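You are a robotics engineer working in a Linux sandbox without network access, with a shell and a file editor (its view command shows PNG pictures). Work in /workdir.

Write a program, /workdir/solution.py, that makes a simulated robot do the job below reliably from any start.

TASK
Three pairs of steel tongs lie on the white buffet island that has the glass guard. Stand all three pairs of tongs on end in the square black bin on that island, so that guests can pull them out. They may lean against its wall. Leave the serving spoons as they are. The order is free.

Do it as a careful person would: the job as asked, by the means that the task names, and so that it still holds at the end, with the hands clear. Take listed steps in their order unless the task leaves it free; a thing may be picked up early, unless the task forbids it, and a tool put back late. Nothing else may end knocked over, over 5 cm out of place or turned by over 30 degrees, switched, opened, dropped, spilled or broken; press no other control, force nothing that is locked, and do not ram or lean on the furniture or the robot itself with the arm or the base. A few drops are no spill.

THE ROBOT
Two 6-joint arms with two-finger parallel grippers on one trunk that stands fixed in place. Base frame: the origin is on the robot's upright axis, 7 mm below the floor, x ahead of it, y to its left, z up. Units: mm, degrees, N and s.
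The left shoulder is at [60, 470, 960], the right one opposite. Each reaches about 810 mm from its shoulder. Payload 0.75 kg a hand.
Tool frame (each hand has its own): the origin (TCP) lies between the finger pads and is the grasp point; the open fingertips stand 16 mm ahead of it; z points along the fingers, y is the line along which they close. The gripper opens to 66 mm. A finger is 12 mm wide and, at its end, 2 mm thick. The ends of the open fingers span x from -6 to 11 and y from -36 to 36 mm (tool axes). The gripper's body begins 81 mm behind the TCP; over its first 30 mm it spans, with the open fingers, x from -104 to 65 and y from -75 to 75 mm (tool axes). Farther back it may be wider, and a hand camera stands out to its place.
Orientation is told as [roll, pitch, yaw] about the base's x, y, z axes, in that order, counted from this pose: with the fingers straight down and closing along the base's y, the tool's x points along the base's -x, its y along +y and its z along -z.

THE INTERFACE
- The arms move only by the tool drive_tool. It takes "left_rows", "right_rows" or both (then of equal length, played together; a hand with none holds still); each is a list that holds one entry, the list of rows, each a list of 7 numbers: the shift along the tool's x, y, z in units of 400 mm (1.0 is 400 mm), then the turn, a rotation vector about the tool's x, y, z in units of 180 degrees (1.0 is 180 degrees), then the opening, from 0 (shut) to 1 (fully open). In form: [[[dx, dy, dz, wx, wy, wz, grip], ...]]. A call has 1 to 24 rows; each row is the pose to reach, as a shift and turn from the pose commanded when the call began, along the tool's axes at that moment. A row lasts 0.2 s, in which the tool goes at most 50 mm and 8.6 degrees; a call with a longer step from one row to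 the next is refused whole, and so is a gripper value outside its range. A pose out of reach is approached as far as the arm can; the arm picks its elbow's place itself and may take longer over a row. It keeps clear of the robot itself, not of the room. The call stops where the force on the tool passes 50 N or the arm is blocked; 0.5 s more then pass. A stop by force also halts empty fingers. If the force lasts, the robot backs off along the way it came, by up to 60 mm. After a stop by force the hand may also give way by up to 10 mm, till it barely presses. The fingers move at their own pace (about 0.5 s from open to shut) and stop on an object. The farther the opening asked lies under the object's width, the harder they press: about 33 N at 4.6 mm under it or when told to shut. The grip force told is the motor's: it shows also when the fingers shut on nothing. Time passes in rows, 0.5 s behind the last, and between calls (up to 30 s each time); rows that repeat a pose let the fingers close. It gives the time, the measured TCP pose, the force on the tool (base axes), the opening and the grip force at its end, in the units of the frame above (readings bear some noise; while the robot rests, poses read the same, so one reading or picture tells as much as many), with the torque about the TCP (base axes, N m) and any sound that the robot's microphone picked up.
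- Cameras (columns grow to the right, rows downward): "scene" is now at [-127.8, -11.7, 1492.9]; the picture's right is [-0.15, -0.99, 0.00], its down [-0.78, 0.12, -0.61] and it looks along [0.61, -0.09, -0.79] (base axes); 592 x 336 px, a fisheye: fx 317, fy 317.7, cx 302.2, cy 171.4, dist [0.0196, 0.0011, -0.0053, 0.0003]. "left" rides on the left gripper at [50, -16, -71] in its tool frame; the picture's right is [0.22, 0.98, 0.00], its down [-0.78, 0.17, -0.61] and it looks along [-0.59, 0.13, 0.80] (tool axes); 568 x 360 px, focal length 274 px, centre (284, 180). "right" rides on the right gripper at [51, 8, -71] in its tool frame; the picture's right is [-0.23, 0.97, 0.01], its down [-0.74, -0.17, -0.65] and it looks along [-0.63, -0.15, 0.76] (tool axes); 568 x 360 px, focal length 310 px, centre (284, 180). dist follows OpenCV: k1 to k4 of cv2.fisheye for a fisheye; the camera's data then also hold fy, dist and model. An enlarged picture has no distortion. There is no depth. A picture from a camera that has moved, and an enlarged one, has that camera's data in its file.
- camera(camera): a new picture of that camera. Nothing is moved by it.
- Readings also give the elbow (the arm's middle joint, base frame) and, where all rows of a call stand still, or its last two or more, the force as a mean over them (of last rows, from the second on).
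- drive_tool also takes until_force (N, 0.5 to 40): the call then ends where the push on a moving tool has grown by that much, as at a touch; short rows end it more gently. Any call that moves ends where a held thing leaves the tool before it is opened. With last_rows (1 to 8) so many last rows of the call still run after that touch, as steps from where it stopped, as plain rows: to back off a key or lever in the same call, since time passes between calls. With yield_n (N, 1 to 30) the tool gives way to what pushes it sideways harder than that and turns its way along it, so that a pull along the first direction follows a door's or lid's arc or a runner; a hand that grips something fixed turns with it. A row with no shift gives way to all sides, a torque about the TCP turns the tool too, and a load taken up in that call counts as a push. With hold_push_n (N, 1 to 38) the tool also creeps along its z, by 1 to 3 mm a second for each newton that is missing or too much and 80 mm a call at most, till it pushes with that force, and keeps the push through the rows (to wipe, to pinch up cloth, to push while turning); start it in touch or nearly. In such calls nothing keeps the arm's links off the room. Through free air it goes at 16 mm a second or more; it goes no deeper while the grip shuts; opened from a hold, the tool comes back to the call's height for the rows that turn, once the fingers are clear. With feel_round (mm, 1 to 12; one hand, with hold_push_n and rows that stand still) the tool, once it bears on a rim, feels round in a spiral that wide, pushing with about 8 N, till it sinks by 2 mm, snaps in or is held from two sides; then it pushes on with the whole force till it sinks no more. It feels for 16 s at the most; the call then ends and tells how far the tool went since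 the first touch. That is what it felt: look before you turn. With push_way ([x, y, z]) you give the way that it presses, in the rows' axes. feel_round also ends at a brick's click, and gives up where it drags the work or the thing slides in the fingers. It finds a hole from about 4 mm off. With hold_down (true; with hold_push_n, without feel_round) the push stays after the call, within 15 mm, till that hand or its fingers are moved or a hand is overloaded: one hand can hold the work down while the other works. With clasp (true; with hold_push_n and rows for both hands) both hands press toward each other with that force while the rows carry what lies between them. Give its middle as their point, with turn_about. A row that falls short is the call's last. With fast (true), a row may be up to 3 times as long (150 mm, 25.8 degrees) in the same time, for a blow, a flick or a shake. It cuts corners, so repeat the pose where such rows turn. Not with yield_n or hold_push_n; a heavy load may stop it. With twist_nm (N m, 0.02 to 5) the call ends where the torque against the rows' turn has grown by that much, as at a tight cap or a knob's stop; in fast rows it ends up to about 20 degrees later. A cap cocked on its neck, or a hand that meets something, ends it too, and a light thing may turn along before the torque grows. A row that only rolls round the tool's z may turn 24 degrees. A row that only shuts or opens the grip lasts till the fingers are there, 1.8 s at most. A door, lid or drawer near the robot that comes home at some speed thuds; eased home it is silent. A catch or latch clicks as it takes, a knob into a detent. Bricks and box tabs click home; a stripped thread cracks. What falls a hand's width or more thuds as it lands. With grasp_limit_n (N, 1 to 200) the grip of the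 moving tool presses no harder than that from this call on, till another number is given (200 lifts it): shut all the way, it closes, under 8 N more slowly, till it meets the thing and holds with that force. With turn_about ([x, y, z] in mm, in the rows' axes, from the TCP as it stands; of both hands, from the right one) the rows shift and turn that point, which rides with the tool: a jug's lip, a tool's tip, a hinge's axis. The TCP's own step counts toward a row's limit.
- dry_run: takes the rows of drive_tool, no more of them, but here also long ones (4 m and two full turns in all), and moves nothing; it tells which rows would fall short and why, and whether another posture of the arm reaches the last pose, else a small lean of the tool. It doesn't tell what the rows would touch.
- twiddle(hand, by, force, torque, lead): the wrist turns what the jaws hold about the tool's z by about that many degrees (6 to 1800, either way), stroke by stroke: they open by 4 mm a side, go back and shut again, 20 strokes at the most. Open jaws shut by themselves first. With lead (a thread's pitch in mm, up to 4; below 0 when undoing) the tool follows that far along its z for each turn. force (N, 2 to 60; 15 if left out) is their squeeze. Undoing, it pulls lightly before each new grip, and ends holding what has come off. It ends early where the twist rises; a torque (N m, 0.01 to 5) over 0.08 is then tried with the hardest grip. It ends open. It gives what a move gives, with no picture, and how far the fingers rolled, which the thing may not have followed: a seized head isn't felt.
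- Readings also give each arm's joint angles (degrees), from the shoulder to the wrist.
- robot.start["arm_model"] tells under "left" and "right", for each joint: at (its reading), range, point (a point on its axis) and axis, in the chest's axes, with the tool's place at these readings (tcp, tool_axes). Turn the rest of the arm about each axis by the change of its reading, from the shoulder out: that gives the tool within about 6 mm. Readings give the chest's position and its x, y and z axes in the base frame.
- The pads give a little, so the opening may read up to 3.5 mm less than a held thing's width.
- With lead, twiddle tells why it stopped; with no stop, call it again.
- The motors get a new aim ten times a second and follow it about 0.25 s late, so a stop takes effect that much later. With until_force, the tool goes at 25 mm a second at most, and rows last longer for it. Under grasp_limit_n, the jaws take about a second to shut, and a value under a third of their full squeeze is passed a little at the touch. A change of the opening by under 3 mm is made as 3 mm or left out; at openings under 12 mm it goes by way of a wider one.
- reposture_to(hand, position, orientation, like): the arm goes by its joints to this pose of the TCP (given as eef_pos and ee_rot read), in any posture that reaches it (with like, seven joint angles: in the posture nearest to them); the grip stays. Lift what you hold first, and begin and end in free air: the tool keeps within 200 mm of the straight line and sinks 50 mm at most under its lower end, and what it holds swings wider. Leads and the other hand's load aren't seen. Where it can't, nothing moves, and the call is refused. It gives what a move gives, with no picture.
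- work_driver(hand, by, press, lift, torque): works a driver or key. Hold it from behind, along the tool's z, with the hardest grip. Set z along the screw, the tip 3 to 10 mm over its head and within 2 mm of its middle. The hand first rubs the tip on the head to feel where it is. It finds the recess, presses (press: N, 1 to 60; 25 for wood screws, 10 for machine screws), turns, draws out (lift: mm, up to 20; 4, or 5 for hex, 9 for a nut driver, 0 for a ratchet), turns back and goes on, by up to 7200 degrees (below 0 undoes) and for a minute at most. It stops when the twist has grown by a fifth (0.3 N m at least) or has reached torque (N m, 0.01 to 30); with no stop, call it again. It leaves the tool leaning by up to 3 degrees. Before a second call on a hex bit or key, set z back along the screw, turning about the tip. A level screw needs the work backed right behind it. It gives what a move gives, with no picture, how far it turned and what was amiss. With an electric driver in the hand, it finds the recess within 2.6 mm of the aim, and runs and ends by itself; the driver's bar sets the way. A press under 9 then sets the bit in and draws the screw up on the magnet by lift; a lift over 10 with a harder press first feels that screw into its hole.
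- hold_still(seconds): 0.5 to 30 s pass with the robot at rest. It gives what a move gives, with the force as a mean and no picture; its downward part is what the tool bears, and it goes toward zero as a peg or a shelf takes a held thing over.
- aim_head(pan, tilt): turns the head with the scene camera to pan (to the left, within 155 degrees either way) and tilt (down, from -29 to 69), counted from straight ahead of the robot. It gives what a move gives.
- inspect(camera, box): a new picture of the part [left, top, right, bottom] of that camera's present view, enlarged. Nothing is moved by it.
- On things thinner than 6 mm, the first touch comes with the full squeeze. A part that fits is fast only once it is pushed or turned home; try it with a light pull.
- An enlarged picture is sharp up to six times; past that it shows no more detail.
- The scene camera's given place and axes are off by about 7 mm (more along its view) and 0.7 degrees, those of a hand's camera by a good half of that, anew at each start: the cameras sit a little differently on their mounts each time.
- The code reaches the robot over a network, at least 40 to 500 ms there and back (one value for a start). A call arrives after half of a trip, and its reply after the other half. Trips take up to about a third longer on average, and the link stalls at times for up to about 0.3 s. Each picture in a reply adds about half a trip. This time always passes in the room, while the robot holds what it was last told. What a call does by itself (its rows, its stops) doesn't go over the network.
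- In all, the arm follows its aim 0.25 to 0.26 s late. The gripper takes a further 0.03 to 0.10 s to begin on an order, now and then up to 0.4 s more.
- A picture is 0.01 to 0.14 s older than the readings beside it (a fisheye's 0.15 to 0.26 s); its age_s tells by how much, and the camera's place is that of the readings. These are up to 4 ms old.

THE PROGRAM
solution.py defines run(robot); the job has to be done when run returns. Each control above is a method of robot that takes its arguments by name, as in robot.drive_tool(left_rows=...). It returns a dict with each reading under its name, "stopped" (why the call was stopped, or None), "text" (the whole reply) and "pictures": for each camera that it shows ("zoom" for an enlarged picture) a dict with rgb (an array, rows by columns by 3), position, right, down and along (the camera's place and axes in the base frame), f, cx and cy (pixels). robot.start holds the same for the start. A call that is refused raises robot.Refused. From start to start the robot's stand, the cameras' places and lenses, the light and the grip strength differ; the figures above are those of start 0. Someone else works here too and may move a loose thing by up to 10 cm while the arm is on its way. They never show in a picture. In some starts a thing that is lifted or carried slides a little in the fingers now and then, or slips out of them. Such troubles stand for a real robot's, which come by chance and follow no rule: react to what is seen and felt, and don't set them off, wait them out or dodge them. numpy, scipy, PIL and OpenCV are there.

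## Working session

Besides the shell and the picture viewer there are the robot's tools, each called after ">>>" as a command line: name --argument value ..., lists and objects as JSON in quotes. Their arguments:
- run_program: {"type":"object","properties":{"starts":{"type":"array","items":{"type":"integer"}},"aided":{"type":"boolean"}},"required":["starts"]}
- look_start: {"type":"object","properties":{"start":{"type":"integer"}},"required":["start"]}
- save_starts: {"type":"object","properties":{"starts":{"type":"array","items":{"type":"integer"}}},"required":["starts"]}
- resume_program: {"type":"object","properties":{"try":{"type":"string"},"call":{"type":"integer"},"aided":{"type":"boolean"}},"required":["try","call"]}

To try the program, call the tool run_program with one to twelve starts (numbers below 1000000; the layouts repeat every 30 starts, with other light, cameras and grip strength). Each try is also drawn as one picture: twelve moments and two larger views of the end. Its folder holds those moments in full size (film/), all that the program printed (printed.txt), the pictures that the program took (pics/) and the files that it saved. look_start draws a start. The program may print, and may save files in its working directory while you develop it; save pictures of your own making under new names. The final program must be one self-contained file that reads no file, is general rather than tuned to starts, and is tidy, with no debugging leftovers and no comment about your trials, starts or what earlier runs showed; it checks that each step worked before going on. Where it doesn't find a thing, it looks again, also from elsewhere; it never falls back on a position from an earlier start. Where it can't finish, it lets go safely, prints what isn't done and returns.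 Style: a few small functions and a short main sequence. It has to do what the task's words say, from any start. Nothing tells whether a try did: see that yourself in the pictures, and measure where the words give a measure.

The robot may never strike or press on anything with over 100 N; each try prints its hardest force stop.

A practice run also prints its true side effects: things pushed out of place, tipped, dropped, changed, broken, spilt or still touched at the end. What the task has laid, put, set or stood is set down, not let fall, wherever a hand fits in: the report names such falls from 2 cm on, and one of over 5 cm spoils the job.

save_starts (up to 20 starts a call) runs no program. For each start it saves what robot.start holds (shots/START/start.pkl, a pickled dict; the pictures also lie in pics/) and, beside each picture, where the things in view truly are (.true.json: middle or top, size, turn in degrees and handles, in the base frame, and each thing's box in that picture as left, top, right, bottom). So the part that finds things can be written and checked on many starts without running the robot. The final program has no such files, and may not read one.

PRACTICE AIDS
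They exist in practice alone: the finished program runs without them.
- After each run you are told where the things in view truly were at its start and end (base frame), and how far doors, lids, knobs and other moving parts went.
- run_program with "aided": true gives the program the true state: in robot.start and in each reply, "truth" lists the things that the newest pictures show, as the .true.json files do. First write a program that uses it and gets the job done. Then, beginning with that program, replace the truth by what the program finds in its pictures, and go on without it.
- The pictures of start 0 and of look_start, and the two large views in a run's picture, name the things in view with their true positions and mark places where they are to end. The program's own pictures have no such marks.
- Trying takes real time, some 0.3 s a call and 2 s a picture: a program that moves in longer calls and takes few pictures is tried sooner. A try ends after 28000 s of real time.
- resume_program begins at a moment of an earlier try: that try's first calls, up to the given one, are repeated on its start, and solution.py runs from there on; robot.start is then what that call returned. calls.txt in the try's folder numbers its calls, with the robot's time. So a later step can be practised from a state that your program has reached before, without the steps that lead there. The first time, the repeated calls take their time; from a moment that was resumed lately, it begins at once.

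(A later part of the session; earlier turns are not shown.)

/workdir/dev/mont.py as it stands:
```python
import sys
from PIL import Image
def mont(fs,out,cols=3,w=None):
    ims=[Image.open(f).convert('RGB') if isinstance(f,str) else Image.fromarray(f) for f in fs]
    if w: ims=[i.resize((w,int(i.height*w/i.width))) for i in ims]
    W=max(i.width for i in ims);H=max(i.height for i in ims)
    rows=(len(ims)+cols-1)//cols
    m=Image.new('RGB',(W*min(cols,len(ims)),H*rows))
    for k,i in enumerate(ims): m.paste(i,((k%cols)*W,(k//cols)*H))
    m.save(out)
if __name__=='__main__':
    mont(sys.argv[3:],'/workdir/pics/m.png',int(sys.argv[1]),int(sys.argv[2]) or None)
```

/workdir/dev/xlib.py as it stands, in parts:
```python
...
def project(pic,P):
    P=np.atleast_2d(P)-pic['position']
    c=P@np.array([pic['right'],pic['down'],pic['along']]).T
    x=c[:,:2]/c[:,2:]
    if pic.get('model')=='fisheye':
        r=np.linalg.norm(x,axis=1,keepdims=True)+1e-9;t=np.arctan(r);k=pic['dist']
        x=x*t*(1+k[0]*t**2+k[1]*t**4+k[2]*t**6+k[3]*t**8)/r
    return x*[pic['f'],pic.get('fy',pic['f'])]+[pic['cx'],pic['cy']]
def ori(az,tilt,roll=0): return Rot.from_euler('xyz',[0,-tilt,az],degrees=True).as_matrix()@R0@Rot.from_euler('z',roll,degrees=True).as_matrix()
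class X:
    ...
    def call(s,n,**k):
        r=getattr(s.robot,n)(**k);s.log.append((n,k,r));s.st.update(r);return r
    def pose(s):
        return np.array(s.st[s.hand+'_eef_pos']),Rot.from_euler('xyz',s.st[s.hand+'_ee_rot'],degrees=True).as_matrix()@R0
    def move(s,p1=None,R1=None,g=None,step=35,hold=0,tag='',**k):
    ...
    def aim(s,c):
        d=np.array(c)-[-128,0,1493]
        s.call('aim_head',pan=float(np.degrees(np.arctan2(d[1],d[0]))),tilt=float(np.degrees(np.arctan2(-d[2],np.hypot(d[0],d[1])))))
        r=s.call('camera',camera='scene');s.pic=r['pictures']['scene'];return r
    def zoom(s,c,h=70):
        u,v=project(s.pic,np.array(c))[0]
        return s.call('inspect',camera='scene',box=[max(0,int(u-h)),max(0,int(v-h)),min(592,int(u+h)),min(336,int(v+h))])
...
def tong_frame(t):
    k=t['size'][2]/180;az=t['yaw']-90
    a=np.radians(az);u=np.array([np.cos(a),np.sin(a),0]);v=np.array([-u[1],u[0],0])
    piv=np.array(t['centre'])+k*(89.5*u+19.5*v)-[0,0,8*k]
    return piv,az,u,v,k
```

>>> run_program --starts '[31]' --aided true

```text
start 31: the program ran to its end; ended at 51 s after 44 calls; force stops 0; side effects: island tongs is still touched; island tongs/arm is still touched; picture: runs/005_start31/film.png
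truly, at the start (base frame, mm): pastry tongs middle [401.0, 110.0, 925.0], turned 48.0 degrees; left peel bin middle [533.0, 6.0, 979.0], turned -38.0 degrees; pastry tongs middle [511.0, 158.0, 925.0], turned 48.0 degrees; pastry tongs middle [646.0, 145.0, 925.0], turned 48.0 degrees; tongs arm middle [415.0, 151.0, 926.0], turned to -0.0 degrees (shut 0.0, open 16.0); tongs arm middle [525.0, 200.0, 926.0], turned to -0.0 degrees (shut 0.0, open 16.0)
truly, at the end (base frame, mm): pastry tongs middle [401.0, 110.0, 925.0], turned 48.0 degrees; left peel bin middle [537.0, 2.0, 979.0], turned -40.0 degrees; pastry tongs middle [476.0, 198.0, 1038.0], turned 48.0 degrees; pastry tongs middle [647.0, 145.0, 925.0], turned 47.0 degrees; tongs arm middle [486.0, 221.0, 1020.0], turned to 9.0 degrees (shut 0.0, open 16.0); tongs arm middle [415.0, 151.0, 926.0], turned to -0.0 degrees (shut 0.0, open 16.0); tongs arm middle [661.0, 187.0, 926.0], turned to -0.0 degrees (shut 0.0, open 16.0)
truly, parts that move: tongs arm turns from 0 (shut) to 16 (open) degrees: -0 at the start, -0 to -0 on the way, -0 at the end; tongs arm turns from 0 (shut) to 16 (open) degrees: -0 at the start, -0 to -0 on the way, -0 at the end; tongs arm turns from 0 (shut) to 16 (open) degrees: -0 at the start, -0 to -0 on the way, -0 at the end; tongs arm turns from 0 (shut) to 16 (open) degrees: -0 at the start, -0 to -0 on the way, -0 at the end; tongs arm turns from 0 (shut) to 16 (open) degrees: 0.9 at the start, 0.9 to 0.9 on the way, 0.9 at the end; tongs arm turns from 0 (shut) to 16 (open) degrees: 16 at the start, 16 to 16 on the way, 16 at the end; tongs arm turns from 0 (shut) to 16 (open) degrees: 16 at the start, 16 to 16 on the way, 16 at the end; tongs arm turns from 0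 (shut) to 16 (open) degrees: 16 at the start, 16 to 16 on the way, 16 at the end
3, 0.98], 'pivot': [528.0, 172.0, 1100.0], 'now': 16.0}
lim12    t=33.2 p=[ 498.9  195.1 1103. ] err=[-0.2  0.   0.7] ang=[0. 0. 0.] F=[17.4, -9.1, 4.4] w=18.2 gf=14.6 
       pastry tongs {'centre': [453.0, 222.0, 1084.0], 'yaw': 44.0, 'tilt': 79, 'foot_top_z': [1051.0, 1118.0]}
       tongs arm {'centre': [446.0, 243.0, 1081.0], 'axis': [-0.13, 0.13, 0.98], 'pivot': [528.0, 172.0, 1101.0], 'now': 16.0}
lim8     t=36.0 p=[ 498.9  195.1 1103. ] err=[0. 0. 0.] ang=[ 0.1 -0.   0.1] F=[13.0, -8.6, 3.3] w=18.5 gf=6.8 
       pastry tongs {'centre': [453.0, 222.0, 1084.0], 'yaw': 44.0, 'tilt': 79, 'foot_top_z': [1051.0, 1118.0]}
       tongs arm {'centre': [446.0, 243.0, 1081.0], 'axis': [-0.13, 0.13, 0.98], 'pivot': [528.0, 172.0, 1101.0], 'now': 16.0}
lim5     t=38.9 p=[ 498.9  195.1 1103. ] err=[0. 0. 0.] ang=[0. 0. 0.] F=[13.5, -7.2, 3.6] w=18.5 gf=7.4 
       pastry tongs {'centre': [453.0, 222.0, 1084.0], 'yaw': 44.0, 'tilt': 79, 'foot_top_z': [1050.0, 1118.0]}
       tongs arm {'centre': [446.0, 243.0, 1080.0], 'axis': [-0.13, 0.14, 0.98], 'pivot': [528.0, 172.0, 1101.0], 'now': 16.0}
lim3     t=41.7 p=[ 498.9  195.1 1103. ] err=[0. 0. 0.] ang=[0. 0. 0.] F=[12.7, -6.8, 3.2] w=20.1 gf=5.7 
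       pastry tongs {'centre': [452.0, 221.0, 1084.0], 'yaw': 45.0, 'tilt': 78, 'foot_top_z': [1049.0, 1119.0]}
       tongs arm {'centre': [448.0, 245.0, 1079.0], 'axis': [-0.14, 0.15, 0.98], 'pivot': [527.0, 172.0, 1102.0], 'now': 13.1}
lim2     t=44.5 p=[ 498.8  195.2 1102.6] err=[-0.1  0.1 -0.4] ang=[ 0.1 -0.  -0.2] F=[15.7, -9.6, 5.1] w=21.4 gf=4.1 
       pastry tongs {'centre': [476.0, 198.0, 1038.0], 'yaw': 48.0, 'tilt': 23, 'foot_top_z': [948.0, 1128.0]}
       tongs arm {'centre': [485.0, 220.0, 1021.0], 'axis': [-0.7, 0.6, 0.38], 'pivot': [511.0, 186.0, 1122.0], 'now': 10.0}
lim1.5   t=47.3 p=[ 498.8  195.2 1102.6] err=[0. 0. 0.] ang=[0. 0. 0.] F=[17.1, -8.6, 6.0] w=21.4 gf=4.2 
       pastry tongs {'centre': [476.0, 198.0, 1038.0], 'yaw': 48.0, 'tilt': 23, 'foot_top_z': [948.0, 1128.0]}
       tongs arm {'centre': [485.0, 220.0, 1021.0], 'axis': [-0.7, 0.61, 0.38], 'pivot': [511.0, 186.0, 1122.0], 'now': 10.0}
lim1     t=50.4 p=[ 499.1  195.5 1102.5] err=[ 0.3  0.3 -0.1] ang=[-0.3 -0.2 -0.1] F=[17.2, -8.2, 5.9] w=22.4 gf=3.7 
       pastry tongs {'centre': [476.0, 198.0, 1038.0], 'yaw': 48.0, 'tilt': 22, 'foot_top_z': [948.0, 1128.0]}
       tongs arm {'centre': [486.0, 221.0, 1020.0], 'axis': [-0.7, 0.61, 0.38], 'pivot': [511.0, 186.0, 1122.0], 'now': 9.0}
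```

```bash
cd /workdir/runs/005_start31 && head -32 printed.txt | cut -c1-220; ls pics/*.png | tr '\n' ' '; python3 /workdir/dev/mont.py 4 440 $(ls pics/*left.png | tail -n +2) $(ls pics/*zoom.png | sed -n '1p;2p;9p')
```

```text
[590.6 112.6 917. ] -42.0 910.0
pre      t=4.5 p=[ 512.2  184.4 1044.2] err=[-2.6  3.5 -2.8] ang=[0.9 0.4 0.3] F=[-15.8, 9.9, -5.9] w=66.0 gf=0.0 
pre2     t=6.1 p=[558.9 140.6 969.1] err=[-0.4 -0.1  2.1] ang=[ 0.3  0.2 -0.5] F=[-18.0, 12.0, -3.8] w=59.1 gf=0.0 
pre3     t=7.3 p=[564.  136.9 953.1] err=[ 4.7 -3.8  6.1] ang=[-0.7 -0.7  0. ] F=[3.8, -2.5, 6.6] w=59.1 gf=0.0 
down     t=8.2 p=[563.9 136.8 948.3] err=[-0.1 -0.1 -0.8] ang=[-0.1  0.1  0.1] F=[3.7, -1.7, 6.3] w=59.1 gf=0.1 
down     t=9.1 p=[564.6 136.6 944.4] err=[ 0.7 -0.2  0.1] ang=[-0.1 -0.1  0.1] F=[3.2, -2.5, 6.3] w=59.1 gf=0.0 
down     t=10.0 p=[564.4 136.5 939.7] err=[-0.2 -0.1 -0.7] ang=[0.1 0.1 0.1] F=[4.1, -2.5, 5.5] w=59.1 gf=0.1 
down     t=11.0 p=[564.9 136.1 935.7] err=[ 0.5 -0.4  0. ] ang=[0. 0. 0.] F=[3.5, -1.4, 6.8] w=59.1 gf=0.2 
down     t=11.9 p=[564.5 136.3 932. ] err=[-0.4  0.2  0.3] ang=[-0.1 -0.1 -0.1] F=[3.9, -2.9, 7.1] w=59.1 gf=0.1 
down     t=12.8 p=[565.  136.1 929.5] err=[ 0.5 -0.2  1.5] ang=[0.  0.  0.1] F=[3.6, -1.6, 8.7] w=59.1 gf=0.1 
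down     t=13.7 p=[565.3 136.1 929.3] err=[0.3 0.  3.8] ang=[-0.1 -0.1 -0. ] F=[4.1, -1.9, 14.5] w=58.7 gf=0.1 
down     t=14.6 p=[565.4 136.2 929.1] err=[0.1 0.1 3.8] ang=[-0.2 -0.4  0. ] F=[3.9, -2.4, 17.8] w=58.7 gf=0.1 
       pastry tongs {'centre': [511.0, 158.0, 925.0], 'yaw': 48.0, 'tilt': 95, 'foot_top_z': [900.0, 949.0]}
       pastry tongs {'centre': [647.0, 145.0, 925.0], 'yaw': 47.0, 'tilt': 95, 'foot_top_z': [900.0, 949.0]}
       tongs arm {'centre': [525.0, 200.0, 926.0], 'axis': [0.06, -0.05, 1.0], 'pivot': [590.0, 112.0, 917.0], 'now': -0.0}
ease     t=16.1 p=[565.1 136.2 929.3] err=[-0.3  0.  -7.8] ang=[ 0.1  0.1 -0. ] F=[-11.5, 7.3, 5.3] w=58.7 gf=0.1 
close    t=21.0 p=[569.1 141.9 929.3] err=[4.  5.7 0. ] ang=[ 0.3 -0.4  0. ] F=[-9.5, 8.8, 1.4] w=27.7 gf=3.1 
       pastry tongs {'centre': [514.0, 162.0, 925.0], 'yaw': 52.0, 'tilt': 95, 'foot_top_z': [900.0, 949.0]}
       pastry tongs {'centre': [647.0, 145.0, 925.0], 'yaw': 47.0, 'tilt': 95, 'foot_top_z': [900.0, 949.0]}
       tongs arm {'centre': [524.0, 204.0, 926.0], 'axis': [0.06, -0.05, 1.0], 'pivot': [596.0, 122.0, 917.0], 'now': 0.9}
close    t=23.8 p=[566.2 137.3 929.2] err=[-2.9 -4.6 -0.1] ang=[-0.2  0.2 -0.2] F=[7.8, -4.6, 7.7] w=18.5 gf=10.4  heard: thud
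       pastry tongs {'centre': [518.0, 166.0, 925.0], 'yaw': 45.0, 'tilt': 95, 'foot_top_z': [900.0, 949.0]}
       pastry tongs {'centre': [647.0, 145.0, 925.0], 'yaw': 47.0, 'tilt': 95, 'foot_top_z': [900.0, 949.0]}
       tongs arm {'centre': [510.0, 187.0, 926.0], 'axis': [0.06, -0.05, 1.0], 'pivot': [594.0, 116.0, 917.0], 'now': 16.0}
close    t=26.6 p=[566.3 137.5 929.2] err=[0.1 0.2 0. ] ang=[0. 0. 0.] F=[2.1, -0.1, 6.2] w=17.8 gf=29.8 
       pastry tongs {'centre': [518.0, 166.0, 925.0], 'yaw': 45.0, 'tilt': 95, 'foot_top_z': [900.0, 949.0]}
       pastry tongs {'centre': [647.0, 145.0, 925.0], 'yaw': 47.0, 'tilt': 95, 'foot_top_z': [900.0, 949.0]}
       tongs arm {'centre': [511.0, 187.0, 926.0], 'axis': [0.06, -0.05, 1.0], 'pivot': [594.0, 116.0, 917.0], 'now': 16.0}
lift     t=28.0 p=[543.3 150.8 941.4] err=[ -1.2  -3.3 -25.6] ang=[ 0.9  2.  -0.1] F=[19.7, -11.5, -1.5] w=17.8 gf=30.6 
       pastry tongs {'centre': [495.0, 180.0, 941.0], 'yaw': 45.0, 'tilt': 98, 'foot_top_z': [911.0, 971.0]}
       pastry tongs {'centre': [647.0, 145.0, 925.0], 'yaw': 47.0, 'tilt': 95, 'foot_top_z': [900.0, 949.0]}
       tongs arm {'centre': [488.0, 201.0, 943.0], 'axis': [0.12, -0.08, 0.99], 'pivot': [570.0, 130.0, 927.0], 'now': 16.0}
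pics/000_left.png pics/000_right.png pics/000_scene.png pics/002_scene.png pics/004_left.png pics/006_left.png pics/018_left.png pics/019_zoom.png pics/023_left.png pics/025_left.png pics/028_left.png pics/030_left.png pics/032_left.png pics/033_zoom.png pics/036_zoom.png pics/038_zoom.png pics/041_zoom.png pics/043_zoom.png pics/046_zoom.png pics/048_zoom.png pics/051_zoom.png pics/052_left.png 
```

View /workdir/pics/m.png

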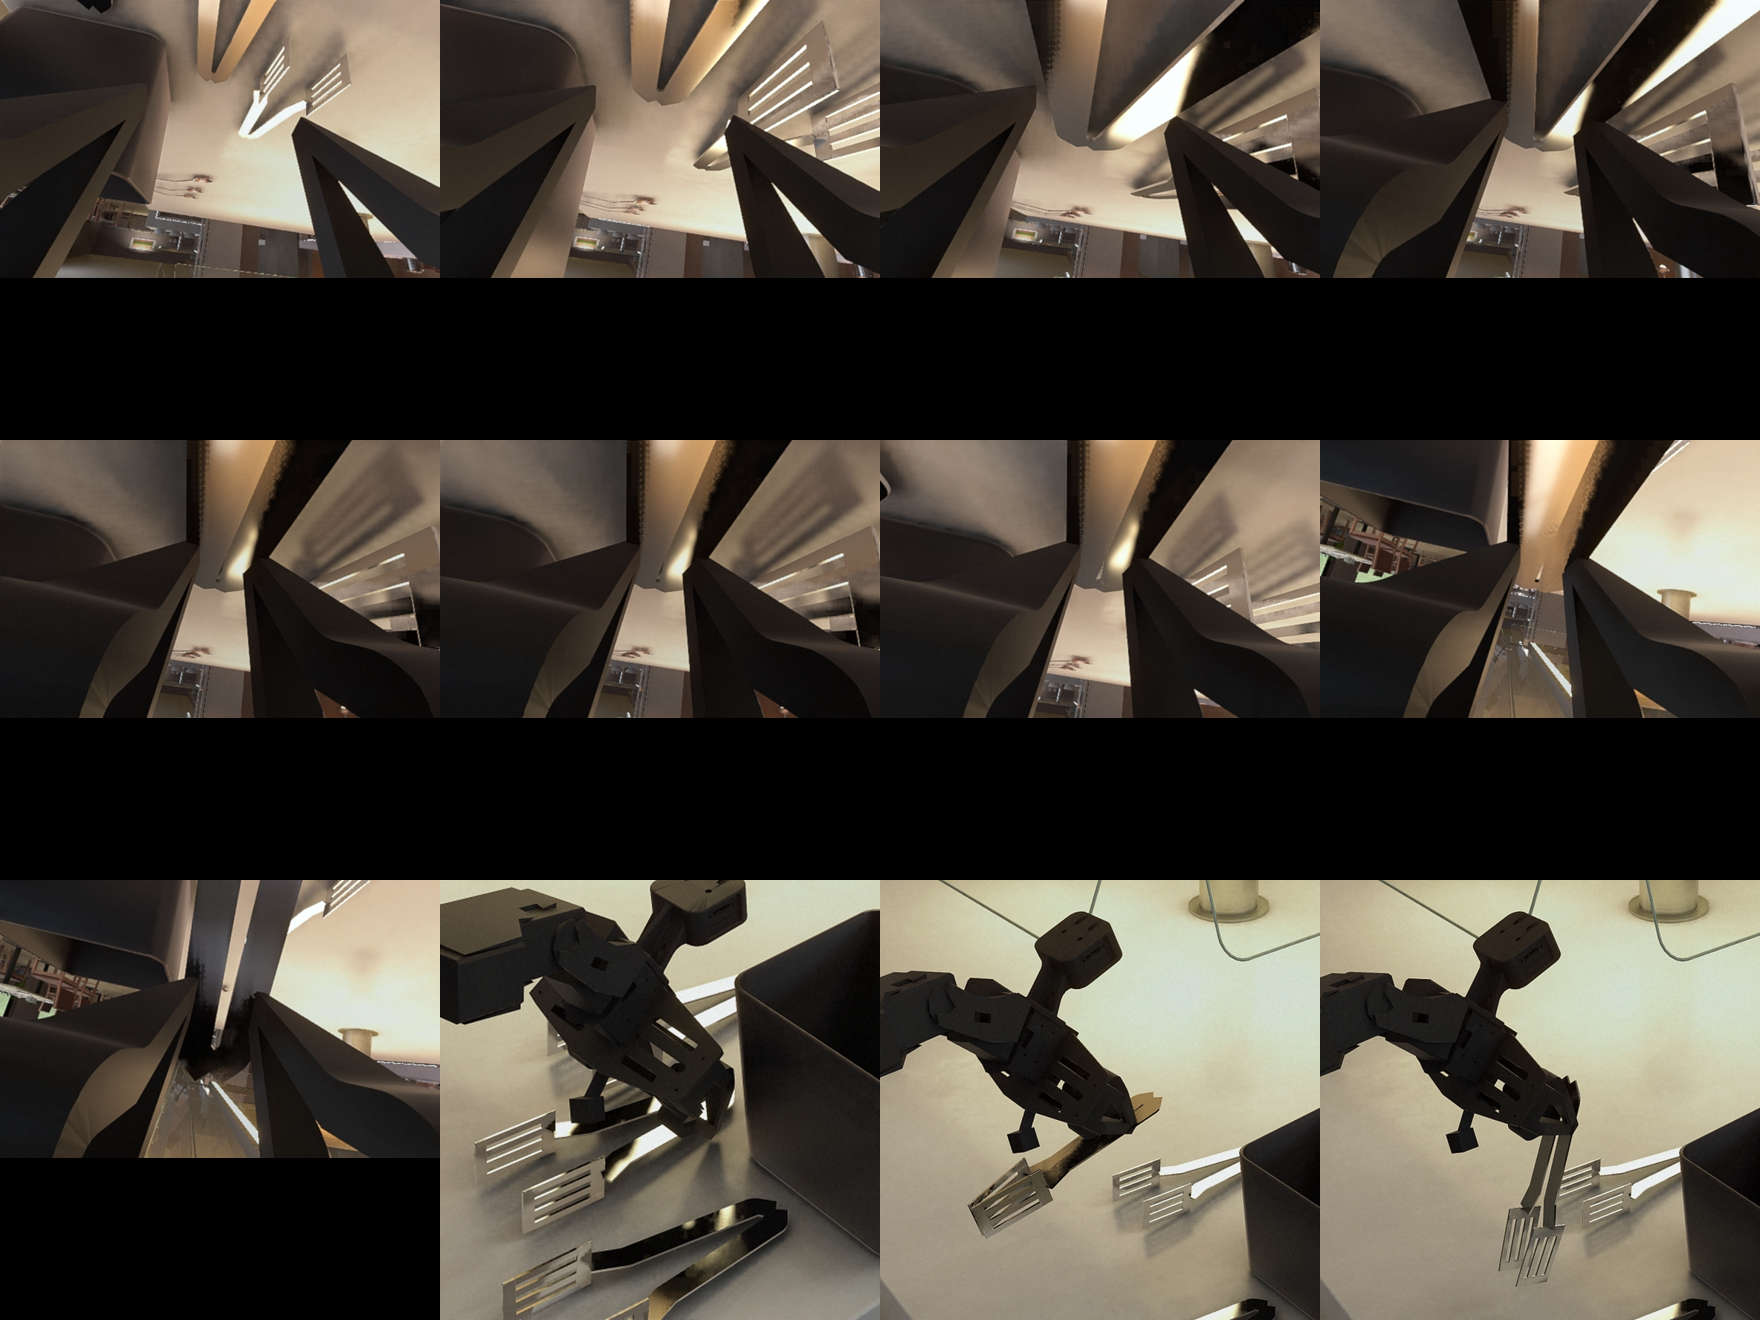

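```bash
cd /workdir && cat > dev/grid.py <<'EOF'
import cv2,numpy as np,sys
def grid(f,box,k):
    im=cv2.imread(f);x0,y0,x1,y1=box
    im=(255*(im[y0:y1,x0:x1]/255.)**0.75).astype(np.uint8)
    im=cv2.resize(im,None,fx=k,fy=k,interpolation=cv2.INTER_CUBIC)
    for x in range(-(-x0//20)*20,x1,20):
        for y in range(-(-y0//20)*20,y1,20): cv2.circle(im,(int((x-x0+.5)*k),int((y-y0+.5)*k)),1,(0,255,0),-1)
        cv2.putText(im,str(x),(int((x-x0)*k)-12,12),0,.4,(0,255,255))
    for y in range(-(-y0//20)*20,y1,20): cv2.putText(im,str(y),(0,int((y-y0)*k)+5),0,.4,(0,255,255))
    return im
if __name__=='__main__':
    cv2.imwrite('/workdir/pics/m.png',grid(sys.argv[1],list(map(int,sys.argv[2:6])),float(sys.argv[6])))
EOF
python3 dev/grid.py runs/004_start1/pics/004_zoom.png 60 10 520 450 3
```

```text
(no output)
```

View /workdir/pics/m.png

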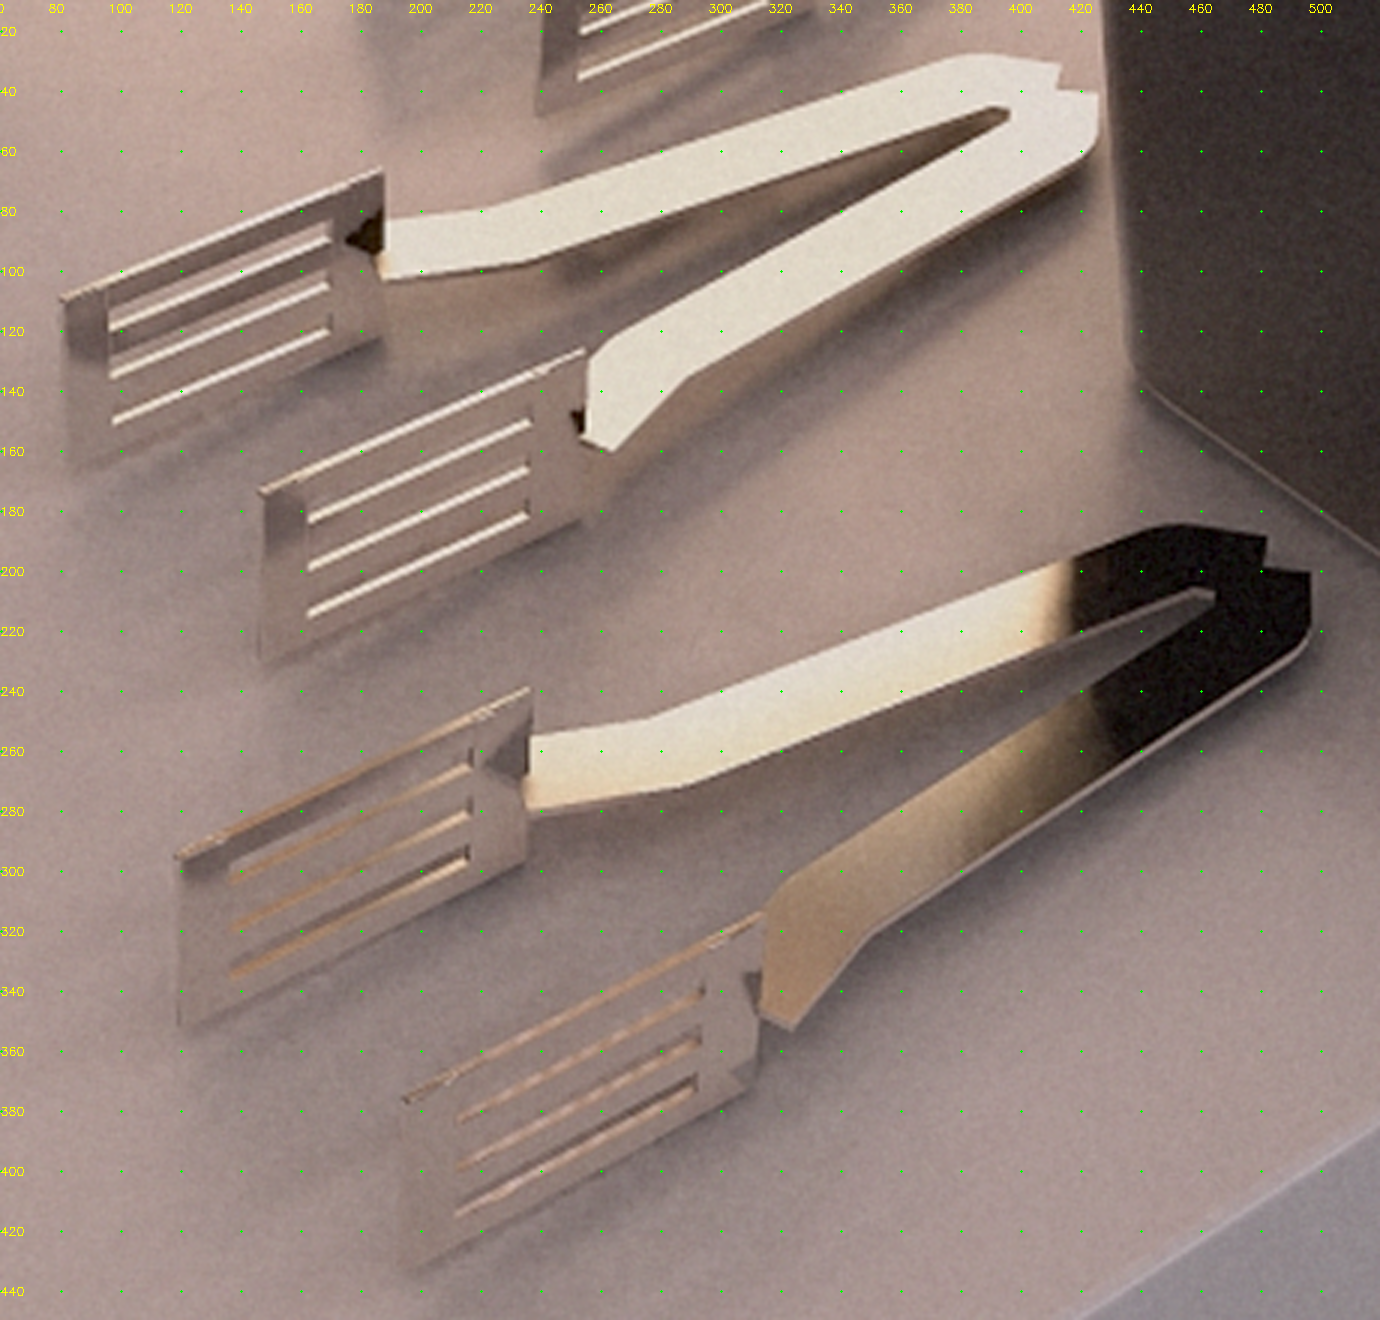

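```bash
cd /workdir && cat > dev/geo.py <<'EOF'
from xlib import *
import json
from scipy.optimize import least_squares
pic={k:np.array(v) for k,v in json.load(open('/workdir/runs/004_start1/pics/004_zoom.json')).items()}
obs={'ear':[(1266,537),(1311,573),(1060,66),(1098,93)],'notch':[(1263,566)]*2+[(1057,88)]*2,
'shoulder':[(1170,526),(1305,645),(968,56),(1092,153)],'oknee':[(650,718),(865,935),(485,208),(685,378)],
'iknee':[(683,787),(778,888),(518,262),(603,345)],'icorner':[(1196,586),(1215,600),(993,106),(1010,118)],
'ptn':[(530,688),(763,912),(383,171),(585,349)],'ptt':[(176,858),(404,1100),(61,301),(260,492)],'pbt':[(180,1027),(408,1272),(67,472),(262,663)],'pbn':[(524,862),(758,1082),(380,340),(582,520)],
's1n':[(470,765),(703,995),(330,238),(531,422)],'s2n':[(470,812),(700,1040),(330,285),(529,467)],'s3n':[(470,860),(697,1085),(330,330),(528,513)],
's1t':[(232,882),(456,1122),(110,330),(308,521)],'s2t':[(232,930),(456,1170),(111,376),(308,568)],'s3t':[(232,978),(456,1215),(113,422),(308,615)]}
piv=[np.array([478,62,917.]),np.array([588,111,917.])]
def res(q):
    p=dict(pic);D=Rot.from_rotvec(q[:3],degrees=True).as_matrix()
    for k in('right','down','along'):p[k]=D@pic[k]
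    r=[q[:3]*.3,(q[3:5]-138)*1.,(q[5:6]-4.6)*10]
    P=q[6:].reshape(-1,3)
    for (n,o),X in zip(obs.items(),P):
        for i in range(4):
            R=Rot.from_euler('yz',[-q[5],q[3+i//2]],degrees=True).as_matrix()
            r.append(project(p,piv[i//2]+R@(X*[1,-1 if i%2==0 else 1,1]))[0]-(np.array(o[i])/3+[59.67,9.67]))
    r.append((P[:6,2]-1)*2);r.append([(P[1,0]-1.5)*.2])
    return np.concatenate(r)
s=least_squares(res,np.r_[0,0,0,138,138,4.6,np.tile([50,10,0.],len(obs))])
print(s.x[:6],np.sqrt(np.mean(s.fun**2)))
for n,X in zip(obs,s.x[6:].reshape(-1,3)):print(n,X)
EOF
cd dev; python3 geo.py; cd ..
cat dev/xlib.py - > solution.py <<'EOF'
def run(robot):
    x=X(robot)
    for h,y in(('left',470),('right',-470)):
        x.hand=h
        if abs(x.pose()[0][1]-y)>20:x.move([300,y,1200],ori(0,0))
    s=robot.start
    B=[t for t in s['truth'] if 'bin' in t['name']][0]
    T=sorted([t for t in s['truth'] if t['name']=='pastry tongs'],key=lambda t:t['centre'][0])
    c=np.mean([t['centre'] for t in T+[B,B]],0)
    x.call('aim_head',pan=0,tilt=38);x.call('camera',camera='scene')
    x.aim(c);r=x.zoom(c,105);x.zoom(c,168)
    T=sorted([t for t in r['truth'] if t['name']=='pastry tongs'],key=lambda t:t['centre'][0])
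    zt=B['foot_top_z'][0]
    x.hand='left' if B['centre'][1]>-150 else 'right'
    sh=np.array([60,470 if x.hand=='left' else -470,960])
    for i,t in enumerate(T):
        piv,az,u,v,k=tong_frame(t)
        for s_,hgt in ((100,200),(120,110)) if i<2 else ((170,110),):
            g=piv-s_*u;g[2]=zt+hgt+(60 if x.hand=='right' and i==2 else 0)
            d=g-sh;a=np.arctan2(d[1],d[0])
            for lean in range(0,70,3):
                R=Rot.from_rotvec(np.array([np.sin(a),-np.cos(a),0])*lean,degrees=True).as_matrix()@ori(az,0)
                if np.linalg.norm(g-200*R[:,2]-sh)<560+lean*.7:break
            x.move(g,R,tag=f'T{i} {lean}');x.call('camera',camera=x.hand)
    pickle.dump(x.log,open('log.pkl','wb'))
EOF
```

```text
[  0.4   0.2  -0.2 138.3 138.3   4.6] 0.5219449684228151
ear [-9.1  5.1  0.8]
notch [-3.9 -0.   1. ]
shoulder [ 2.  16.4  0.4]
oknee [96.4 26.8  1.4]
iknee [101.1  12.1   1.3]
icorner [8.2 2.1 1.2]
ptn [117.2  27.6  18.2]
ptt [177.8  27.8  18.4]
pbt [177.7  28.1 -16.4]
pbn [116.9  27.9 -17.2]
s1n [127.4  28.    8.3]
s2n [127.4  27.8  -1.1]
s3n [127.4  27.6 -10.7]
s1t [169.1  27.7   8.5]
s2t [169.1  27.8  -1.1]
s3t [169.1  27.7 -10.7]
```

>>> run_program --starts '[0,3,8,10,13,14]' --aided true

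```text
start 0: the program ran to its end; ended at 15 s after 17 calls; force stops 0; side effects: none; picture: runs/006_start0/film.png
truly, at the start (base frame, mm): pastry tongs middle [428.0, -192.0, 920.0], turned 45.0 degrees; left peel bin middle [541.0, -285.0, 969.0], turned -44.0 degrees; pastry tongs middle [518.0, -127.0, 920.0], turned 45.0 degrees; pastry tongs middle [653.0, -146.0, 920.0], turned 45.0 degrees; tongs arm middle [442.0, -155.0, 921.0], turned to -0.0 degrees (shut 0.0, open 16.0); tongs arm middle [532.0, -90.0, 921.0], turned to -0.0 degrees (shut 0.0, open 16.0)
truly, at the end (base frame, mm): pastry tongs middle [428.0, -192.0, 920.0], turned 45.0 degrees; left peel bin middle [541.0, -285.0, 969.0], turned -44.0 degrees; pastry tongs middle [518.0, -127.0, 920.0], turned 45.0 degrees; pastry tongs middle [653.0, -146.0, 920.0], turned 45.0 degrees; tongs arm middle [667.0, -109.0, 921.0], turned to -0.0 degrees (shut 0.0, open 16.0); tongs arm middle [532.0, -90.0, 921.0], turned to -0.0 degrees (shut 0.0, open 16.0); tongs arm middle [442.0, -155.0, 921.0], turned to -0.0 degrees (shut 0.0, open 16.0)
truly, parts that move: tongs arm turns from 0 (shut) to 16 (open) degrees: -0 at the start, -0 to -0 on the way, -0 at the end; tongs arm turns from 0 (shut) to 16 (open) degrees: -0 at the start, -0 to -0 on the way, -0 at the end; tongs arm turns from 0 (shut) to 16 (open) degrees: -0 at the start, -0 to -0 on the way, -0 at the end; tongs arm turns from 0 (shut) to 16 (open) degrees: -0 at the start, -0 to -0 on the way, -0 at the end
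         t=2.2 p=[ 301.5 -471.1 1197.2] err=[ 1.5 -1.1 -2.8] ang=[0.3 1.  0.1] F=[11.4, 0.2, 12.1] w=65.9 gf=0.0 
T0 9     t=8.3 p=[ 424.1 -166.2 1110.1] err=[-2.1 -0.6  3.1] ang=[-0.5 -0.5  0.3] F=[-12.6, -11.6, -8.9] w=65.9 gf=0.1 
T0 0     t=9.8 p=[ 415.2 -148.8 1022.7] err=[3.1 2.6 5.7] ang=[ 0.4 -1.  -0.1] F=[1.8, 1.2, 5.4] w=65.9 gf=0.1 
T1 33    t=11.7 p=[ 513.6 -101.8 1098.6] err=[-2.6 -1.2 -8.4] ang=[-0.5  1.4 -0.1] F=[-15.9, -11.8, -8.2] w=65.9 gf=0.2 
T1 21    t=13.1 p=[ 506.8  -85.3 1021.3] err=[4.7 1.1 4.3] ang=[ 0.4 -1.1 -0.1] F=[-7.4, -7.5, -0.9] w=65.9 gf=0.0 
T2 45    t=14.7 p=[ 598.1  -68.9 1071. ] err=[-3.6  1.2 -6. ] ang=[-0.7  1.1  0.1] F=[-20.8, -14.6, -7.9] w=65.9 gf=0.0

start 3: the program ran to its end; ended at 12 s after 16 calls; force stops 0; side effects: none; picture: runs/006_start3/film.png
truly, at the start (base frame, mm): pastry tongs middle [425.0, 83.0, 914.0], turned 42.0 degrees; left peel bin middle [544.0, -32.0, 969.0], turned -49.0 degrees; pastry tongs middle [540.0, 119.0, 914.0], turned 41.0 degrees; pastry tongs middle [673.0, 91.0, 914.0], turned 41.0 degrees; tongs arm middle [443.0, 123.0, 915.0], turned to -0.0 degrees (shut 0.0, open 16.0)
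truly, at the end (base frame, mm): pastry tongs middle [425.0, 83.0, 914.0], turned 42.0 degrees; left peel bin middle [544.0, -32.0, 969.0], turned -49.0 degrees; pastry tongs middle [540.0, 119.0, 914.0], turned 41.0 degrees; pastry tongs middle [673.0, 91.0, 914.0], turned 41.0 degrees; tongs arm middle [692.0, 132.0, 915.0], turned to -0.0 degrees (shut 0.0, open 16.0); tongs arm middle [559.0, 160.0, 915.0], turned to -0.0 degrees (shut 0.0, open 16.0); tongs arm middle [443.0, 123.0, 915.0], turned to -0.0 degrees (shut 0.0, open 16.0)
truly, parts that move: tongs arm turns from 0 (shut) to 16 (open) degrees: -0 at the start, -0 to -0 on the way, -0 at the end; tongs arm turns from 0 (shut) to 16 (open) degrees: -0 at the start, -0 to -0 on the way, -0 at the end; tongs arm turns from 0 (shut) to 16 (open) degrees: -0 at the start, -0 to -0 on the way, -0 at the end; tongs arm turns from 0 (shut) to 16 (open) degrees: -0 at the start, -0 to -0 on the way, -0 at the end
T0 18    t=6.0 p=[ 430.   108.5 1095.7] err=[-2.9  4.9 -3.3] ang=[0.9 0.4 0.5] F=[-15.5, 15.6, -11.2] w=66.0 gf=0.0 
T0 3     t=7.3 p=[ 423.5  110.8 1014.6] err=[ 4.  -7.6  5.6] ang=[-0.9 -1.2 -0.2] F=[2.2, -1.9, 5.2] w=66.0 gf=0.1 
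T1 30    t=9.1 p=[ 546.   141.  1088.4] err=[ -2.2   1.6 -10.6] ang=[ 1.   1.4 -0.5] F=[-22.4, 14.1, -11.8] w=66.0 gf=0.1 
T1 18    t=10.5 p=[ 538.2  151.8 1014.4] err=[ 3.1 -2.7  5.4] ang=[-0.9 -0.9  0.1] F=[6.0, -3.6, 7.8] w=66.0 gf=0.1 
T2 36    t=11.9 p=[ 631.7  165.  1003. ] err=[-3.6  0.8 -6. ] ang=[0.8 1.6 0.1] F=[-24.2, 13.3, -5.3] w=66.0 gf=0.0

start 8: the program ran to its end; ended at 16 s after 17 calls; force stops 0; side effects: none; picture: runs/006_start8/film.png
truly, at the start (base frame, mm): pastry tongs middle [442.0, 77.0, 907.0], turned 45.0 degrees; left peel bin middle [549.0, -13.0, 956.0], turned -31.0 degrees; pastry tongs middle [525.0, 137.0, 907.0], turned 45.0 degrees; pastry tongs middle [658.0, 118.0, 907.0], turned 45.0 degrees; tongs arm middle [456.0, 114.0, 908.0], turned to -0.0 degrees (shut 0.0, open 16.0); tongs arm middle [538.0, 174.0, 908.0], turned to -0.0 degrees (shut 0.0, open 16.0)
truly, at the end (base frame, mm): pastry tongs middle [442.0, 77.0, 907.0], turned 45.0 degrees; left peel bin middle [549.0, -13.0, 956.0], turned -31.0 degrees; pastry tongs middle [525.0, 137.0, 907.0], turned 45.0 degrees; pastry tongs middle [658.0, 118.0, 907.0], turned 45.0 degrees; tongs arm middle [538.0, 174.0, 908.0], turned to -0.0 degrees (shut 0.0, open 16.0); tongs arm middle [672.0, 154.0, 908.0], turned to -0.0 degrees (shut 0.0, open 16.0); tongs arm middle [456.0, 114.0, 908.0], turned to -0.0 degrees (shut 0.0, open 16.0)
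truly, parts that move: tongs arm turns from 0 (shut) to 16 (open) degrees: -0 at the start, -0 to -0 on the way, -0 at the end; tongs arm turns from 0 (shut) to 16 (open) degrees: -0 at the start, -0 to -0 on the way, -0 at the end; tongs arm turns from 0 (shut) to 16 (open) degrees: -0 at the start, -0 to -0 on the way, -0 at the end
         t=2.2 p=[ 303.6  470.3 1197.1] err=[ 3.6  0.3 -2.9] ang=[-0.6  0.8  0. ] F=[13.6, 0.1, 13.8] w=65.9 gf=0.1 
T0 18    t=9.0 p=[ 434.7  106.5 1094.8] err=[-5.1  2.8  0.8] ang=[ 0.8 -0.2  0.2] F=[-16.6, 15.7, -11.1] w=65.9 gf=0.0 
T0 3     t=10.6 p=[ 429.5  112.6 1011.9] err=[ 3.8 -5.3  7.9] ang=[-1.  -1.4 -0.3] F=[2.6, -1.9, 5.5] w=65.9 gf=0.1 
T1 24    t=12.3 p=[ 523.6  163.2 1062.2] err=[  0.8  -0.5 -31.8] ang=[2.5 3.6 0.1] F=[1.2, -1.0, -6.9] w=65.9 gf=0.1 
T1 9     t=13.8 p=[ 511.7  175.3 1033.8] err=[ 3.  -2.6 29.8] ang=[-2.6 -3.5 -0. ] F=[2.4, -2.5, 4.5] w=65.9 gf=0.1 
T2 27    t=15.3 p=[600.8 196.5 994.3] err=[-5.5  2.3 -9.7] ang=[1.  1.9 0. ] F=[-24.2, 12.4, -6.6] w=65.9 gf=0.0

start 10: the program ran to its end; ended at 14 s after 16 calls; force stops 0; side effects: none; picture: runs/006_start10/film.png
truly, at the start (base frame, mm): pastry tongs middle [422.0, 22.0, 909.0], turned 46.0 degrees; left peel bin middle [556.0, -88.0, 964.0], turned -41.0 degrees; pastry tongs middle [534.0, 66.0, 909.0], turned 46.0 degrees; pastry tongs middle [669.0, 48.0, 909.0], turned 46.0 degrees
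truly, at the end (base frame, mm): pastry tongs middle [422.0, 22.0, 909.0], turned 46.0 degrees; left peel bin middle [556.0, -88.0, 964.0], turned -41.0 degrees; pastry tongs middle [534.0, 66.0, 909.0], turned 46.0 degrees; pastry tongs middle [669.0, 48.0, 909.0], turned 46.0 degrees; tongs arm middle [550.0, 108.0, 911.0], turned to -0.0 degrees (shut 0.0, open 16.0); tongs arm middle [685.0, 90.0, 911.0], turned to -0.0 degrees (shut 0.0, open 16.0); tongs arm middle [437.0, 63.0, 911.0], turned to -0.0 degrees (shut 0.0, open 16.0)
truly, parts that move: tongs arm turns from 0 (shut) to 16 (open) degrees: -0 at the start, -0 to -0 on the way, -0 at the end; tongs arm turns from 0 (shut) to 16 (open) degrees: -0 at the start, -0 to -0 on the way, -0 at the end; tongs arm turns from 0 (shut) to 16 (open) degrees: -0 at the start, -0 to -0 on the way, -0 at the end
T0 27    t=6.9 p=[ 428.8   46.2 1092.2] err=[ 0.8  2.9 -2.8] ang=[0.8 0.3 0.4] F=[-15.9, 18.4, -10.5] w=66.0 gf=0.0 
T0 12    t=8.4 p=[ 416.5   53.1 1011.6] err=[ 2.9 -4.1  6.6] ang=[-0.8 -1.1 -0.2] F=[1.2, -1.7, 4.7] w=66.0 gf=0.0 
T1 36    t=10.4 p=[ 536.1   87.6 1088.6] err=[-3.9  0.3 -6.4] ang=[ 0.9  1.3 -0. ] F=[-18.9, 13.1, -8.0] w=66.0 gf=0.0 
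T1 21    t=12.0 p=[ 529.2   97.6 1012.5] err=[ 3.6 -3.6  7.5] ang=[-1.1 -1.3 -0. ] F=[2.1, -2.3, 4.8] w=66.0 gf=0.1 
T2 39    t=13.5 p=[618.9 118.8 993.4] err=[ -5.7   0.9 -11.6] ang=[ 1.1  1.8 -0.1] F=[-23.9, 15.0, -4.6] w=66.0 gf=0.1

start 13: the program ran to its end; ended at 15 s after 17 calls; force stops 0; side effects: none; picture: runs/006_start13/film.png
truly, at the start (base frame, mm): pastry tongs middle [486.0, -47.0, 906.0], turned 5.0 degrees; left peel bin middle [506.0, -200.0, 958.0], turned -81.0 degrees; pastry tongs middle [599.0, -72.0, 906.0], turned 5.0 degrees; pastry tongs middle [690.0, -175.0, 906.0], turned 5.0 degrees; tongs arm middle [523.0, -27.0, 907.0], turned to -0.0 degrees (shut 0.0, open 16.0)
truly, at the end (base frame, mm): pastry tongs middle [486.0, -47.0, 906.0], turned 5.0 degrees; left peel bin middle [506.0, -200.0, 958.0], turned -81.0 degrees; pastry tongs middle [599.0, -72.0, 906.0], turned 5.0 degrees; pastry tongs middle [690.0, -175.0, 906.0], turned 5.0 degrees; tongs arm middle [726.0, -155.0, 907.0], turned to -0.0 degrees (shut 0.0, open 16.0); tongs arm middle [636.0, -52.0, 907.0], turned to -0.0 degrees (shut 0.0, open 16.0); tongs arm middle [523.0, -27.0, 907.0], turned to -0.0 degrees (shut 0.0, open 16.0)
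truly, parts that move: tongs arm turns from 0 (shut) to 16 (open) degrees: -0 at the start, -0 to -0 on the way, -0 at the end; tongs arm turns from 0 (shut) to 16 (open) degrees: -0 at the start, -0 to -0 on the way, -0 at the end; tongs arm turns from 0 (shut) to 16 (open) degrees: -0 at the start, -0 to -0 on the way, -0 at the end; tongs arm turns from 0 (shut) to 16 (open) degrees: -0 at the start, -0 to -0 on the way, -0 at the end
         t=2.2 p=[ 303.8 -468.9 1197.6] err=[ 3.8  1.1 -2.4] ang=[ 0.5  0.8 -0.2] F=[12.0, -0.2, 14.5] w=66.1 gf=0.0 
T0 39    t=8.7 p=[ 498.1  -33.6 1091.7] err=[-5.  -3.1 -0.3] ang=[-1.  -0.2  0.3] F=[-17.0, -17.8, -11.3] w=66.1 gf=0.2 
T0 30    t=10.0 p=[ 501.7   -9.8 1004.7] err=[0.3 0.7 2.7] ang=[ 0.2 -0.5 -0.1] F=[-21.1, -22.4, -9.0] w=66.1 gf=0.1 
T1 54    t=11.7 p=[ 612.9  -52.6 1079.1] err=[ -3.2   2.9 -12.9] ang=[-0.6  1.4 -0.1] F=[-17.3, -11.9, -7.3] w=66.1 gf=0.1 
T1 48    t=13.0 p=[ 618.1  -36.  1016.6] err=[ 3.7 -0.5 14.6] ang=[ 0.8 -1.3  0.2] F=[-22.3, -17.9, -6.4] w=66.1 gf=0.0 
T2 63    t=14.5 p=[ 700.5  -87.  1056.7] err=[-0.5  1.7 -5.3] ang=[-0.1  0.8 -0. ] F=[-27.4, -16.4, -5.3] w=66.1 gf=0.0

start 14: the program ran to its end; ended at 14 s after 17 calls; force stops 0; side effects: none; picture: runs/006_start14/film.png
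truly, at the start (base frame, mm): pastry tongs middle [411.0, -202.0, 916.0], turned 8.0 degrees; left peel bin middle [445.0, -355.0, 968.0], turned -92.0 degrees; pastry tongs middle [521.0, -224.0, 916.0], turned 9.0 degrees; pastry tongs middle [616.0, -323.0, 916.0], turned 8.0 degrees; tongs arm middle [447.0, -179.0, 917.0], turned to -0.0 degrees (shut 0.0, open 16.0)
truly, at the end (base frame, mm): pastry tongs middle [411.0, -202.0, 916.0], turned 8.0 degrees; left peel bin middle [445.0, -355.0, 968.0], turned -92.0 degrees; pastry tongs middle [521.0, -224.0, 916.0], turned 9.0 degrees; pastry tongs middle [616.0, -323.0, 916.0], turned 8.0 degrees; tongs arm middle [556.0, -201.0, 917.0], turned to -0.0 degrees (shut 0.0, open 16.0); tongs arm middle [652.0, -300.0, 917.0], turned to -0.0 degrees (shut 0.0, open 16.0); tongs arm middle [447.0, -179.0, 917.0], turned to -0.0 degrees (shut 0.0, open 16.0)
truly, parts that move: tongs arm turns from 0 (shut) to 16 (open) degrees: -0 at the start, -0 to -0 on the way, -0 at the end; tongs arm turns from 0 (shut) to 16 (open) degrees: -0 at the start, -0 to -0 on the way, -0 at the end; tongs arm turns from 0 (shut) to 16 (open) degrees: -0 at the start, -0 to -0 on the way, -0 at the end; tongs arm turns from 0 (shut) to 16 (open) degrees: -0 at the start, -0 to -0 on the way, -0 at the end
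         t=1.2 p=[ 297.2 -470.3 1201.7] err=[-2.8 -0.3  1.7] ang=[ 0.1 -0.6 -0.1] F=[0.5, 0.8, 6.8] w=66.0 gf=0.0 
T0 6     t=7.3 p=[ 426.8 -186.3 1096.9] err=[-0.8 -0.8 -4.1] ang=[-0.6  0.9  0.6] F=[-13.9, -10.6, -9.8] w=66.0 gf=0.0 
T0 0     t=8.6 p=[ 427.6 -163.3 1015.9] err=[2.8 2.4 4.9] ang=[ 0.4 -0.7 -0.2] F=[2.4, 0.5, 6.2] w=66.0 gf=0.1 
T1 24    t=10.4 p=[ 531.8 -200.4 1082.7] err=[ -5.5   6.9 -18.3] ang=[ 0.1  3.4 -1.4] F=[-27.3, -9.1, -21.2] w=66.0 gf=0.0 
T1 12    t=11.8 p=[ 542.7 -195.4 1022.7] err=[ 8.5 -7.9 11.7] ang=[-0.2 -2.9  1. ] F=[-19.4, -11.4, -7.5] w=66.0 gf=0.0 
T2 33    t=13.4 p=[ 610.5 -208.1 1063. ] err=[-12.4  29.1  -8. ] ang=[-0.1  1.5  3. ] F=[-7.1, 7.7, -0.4] w=66.0 gf=0.0  the right wrist leant on something, up to 23 N
```

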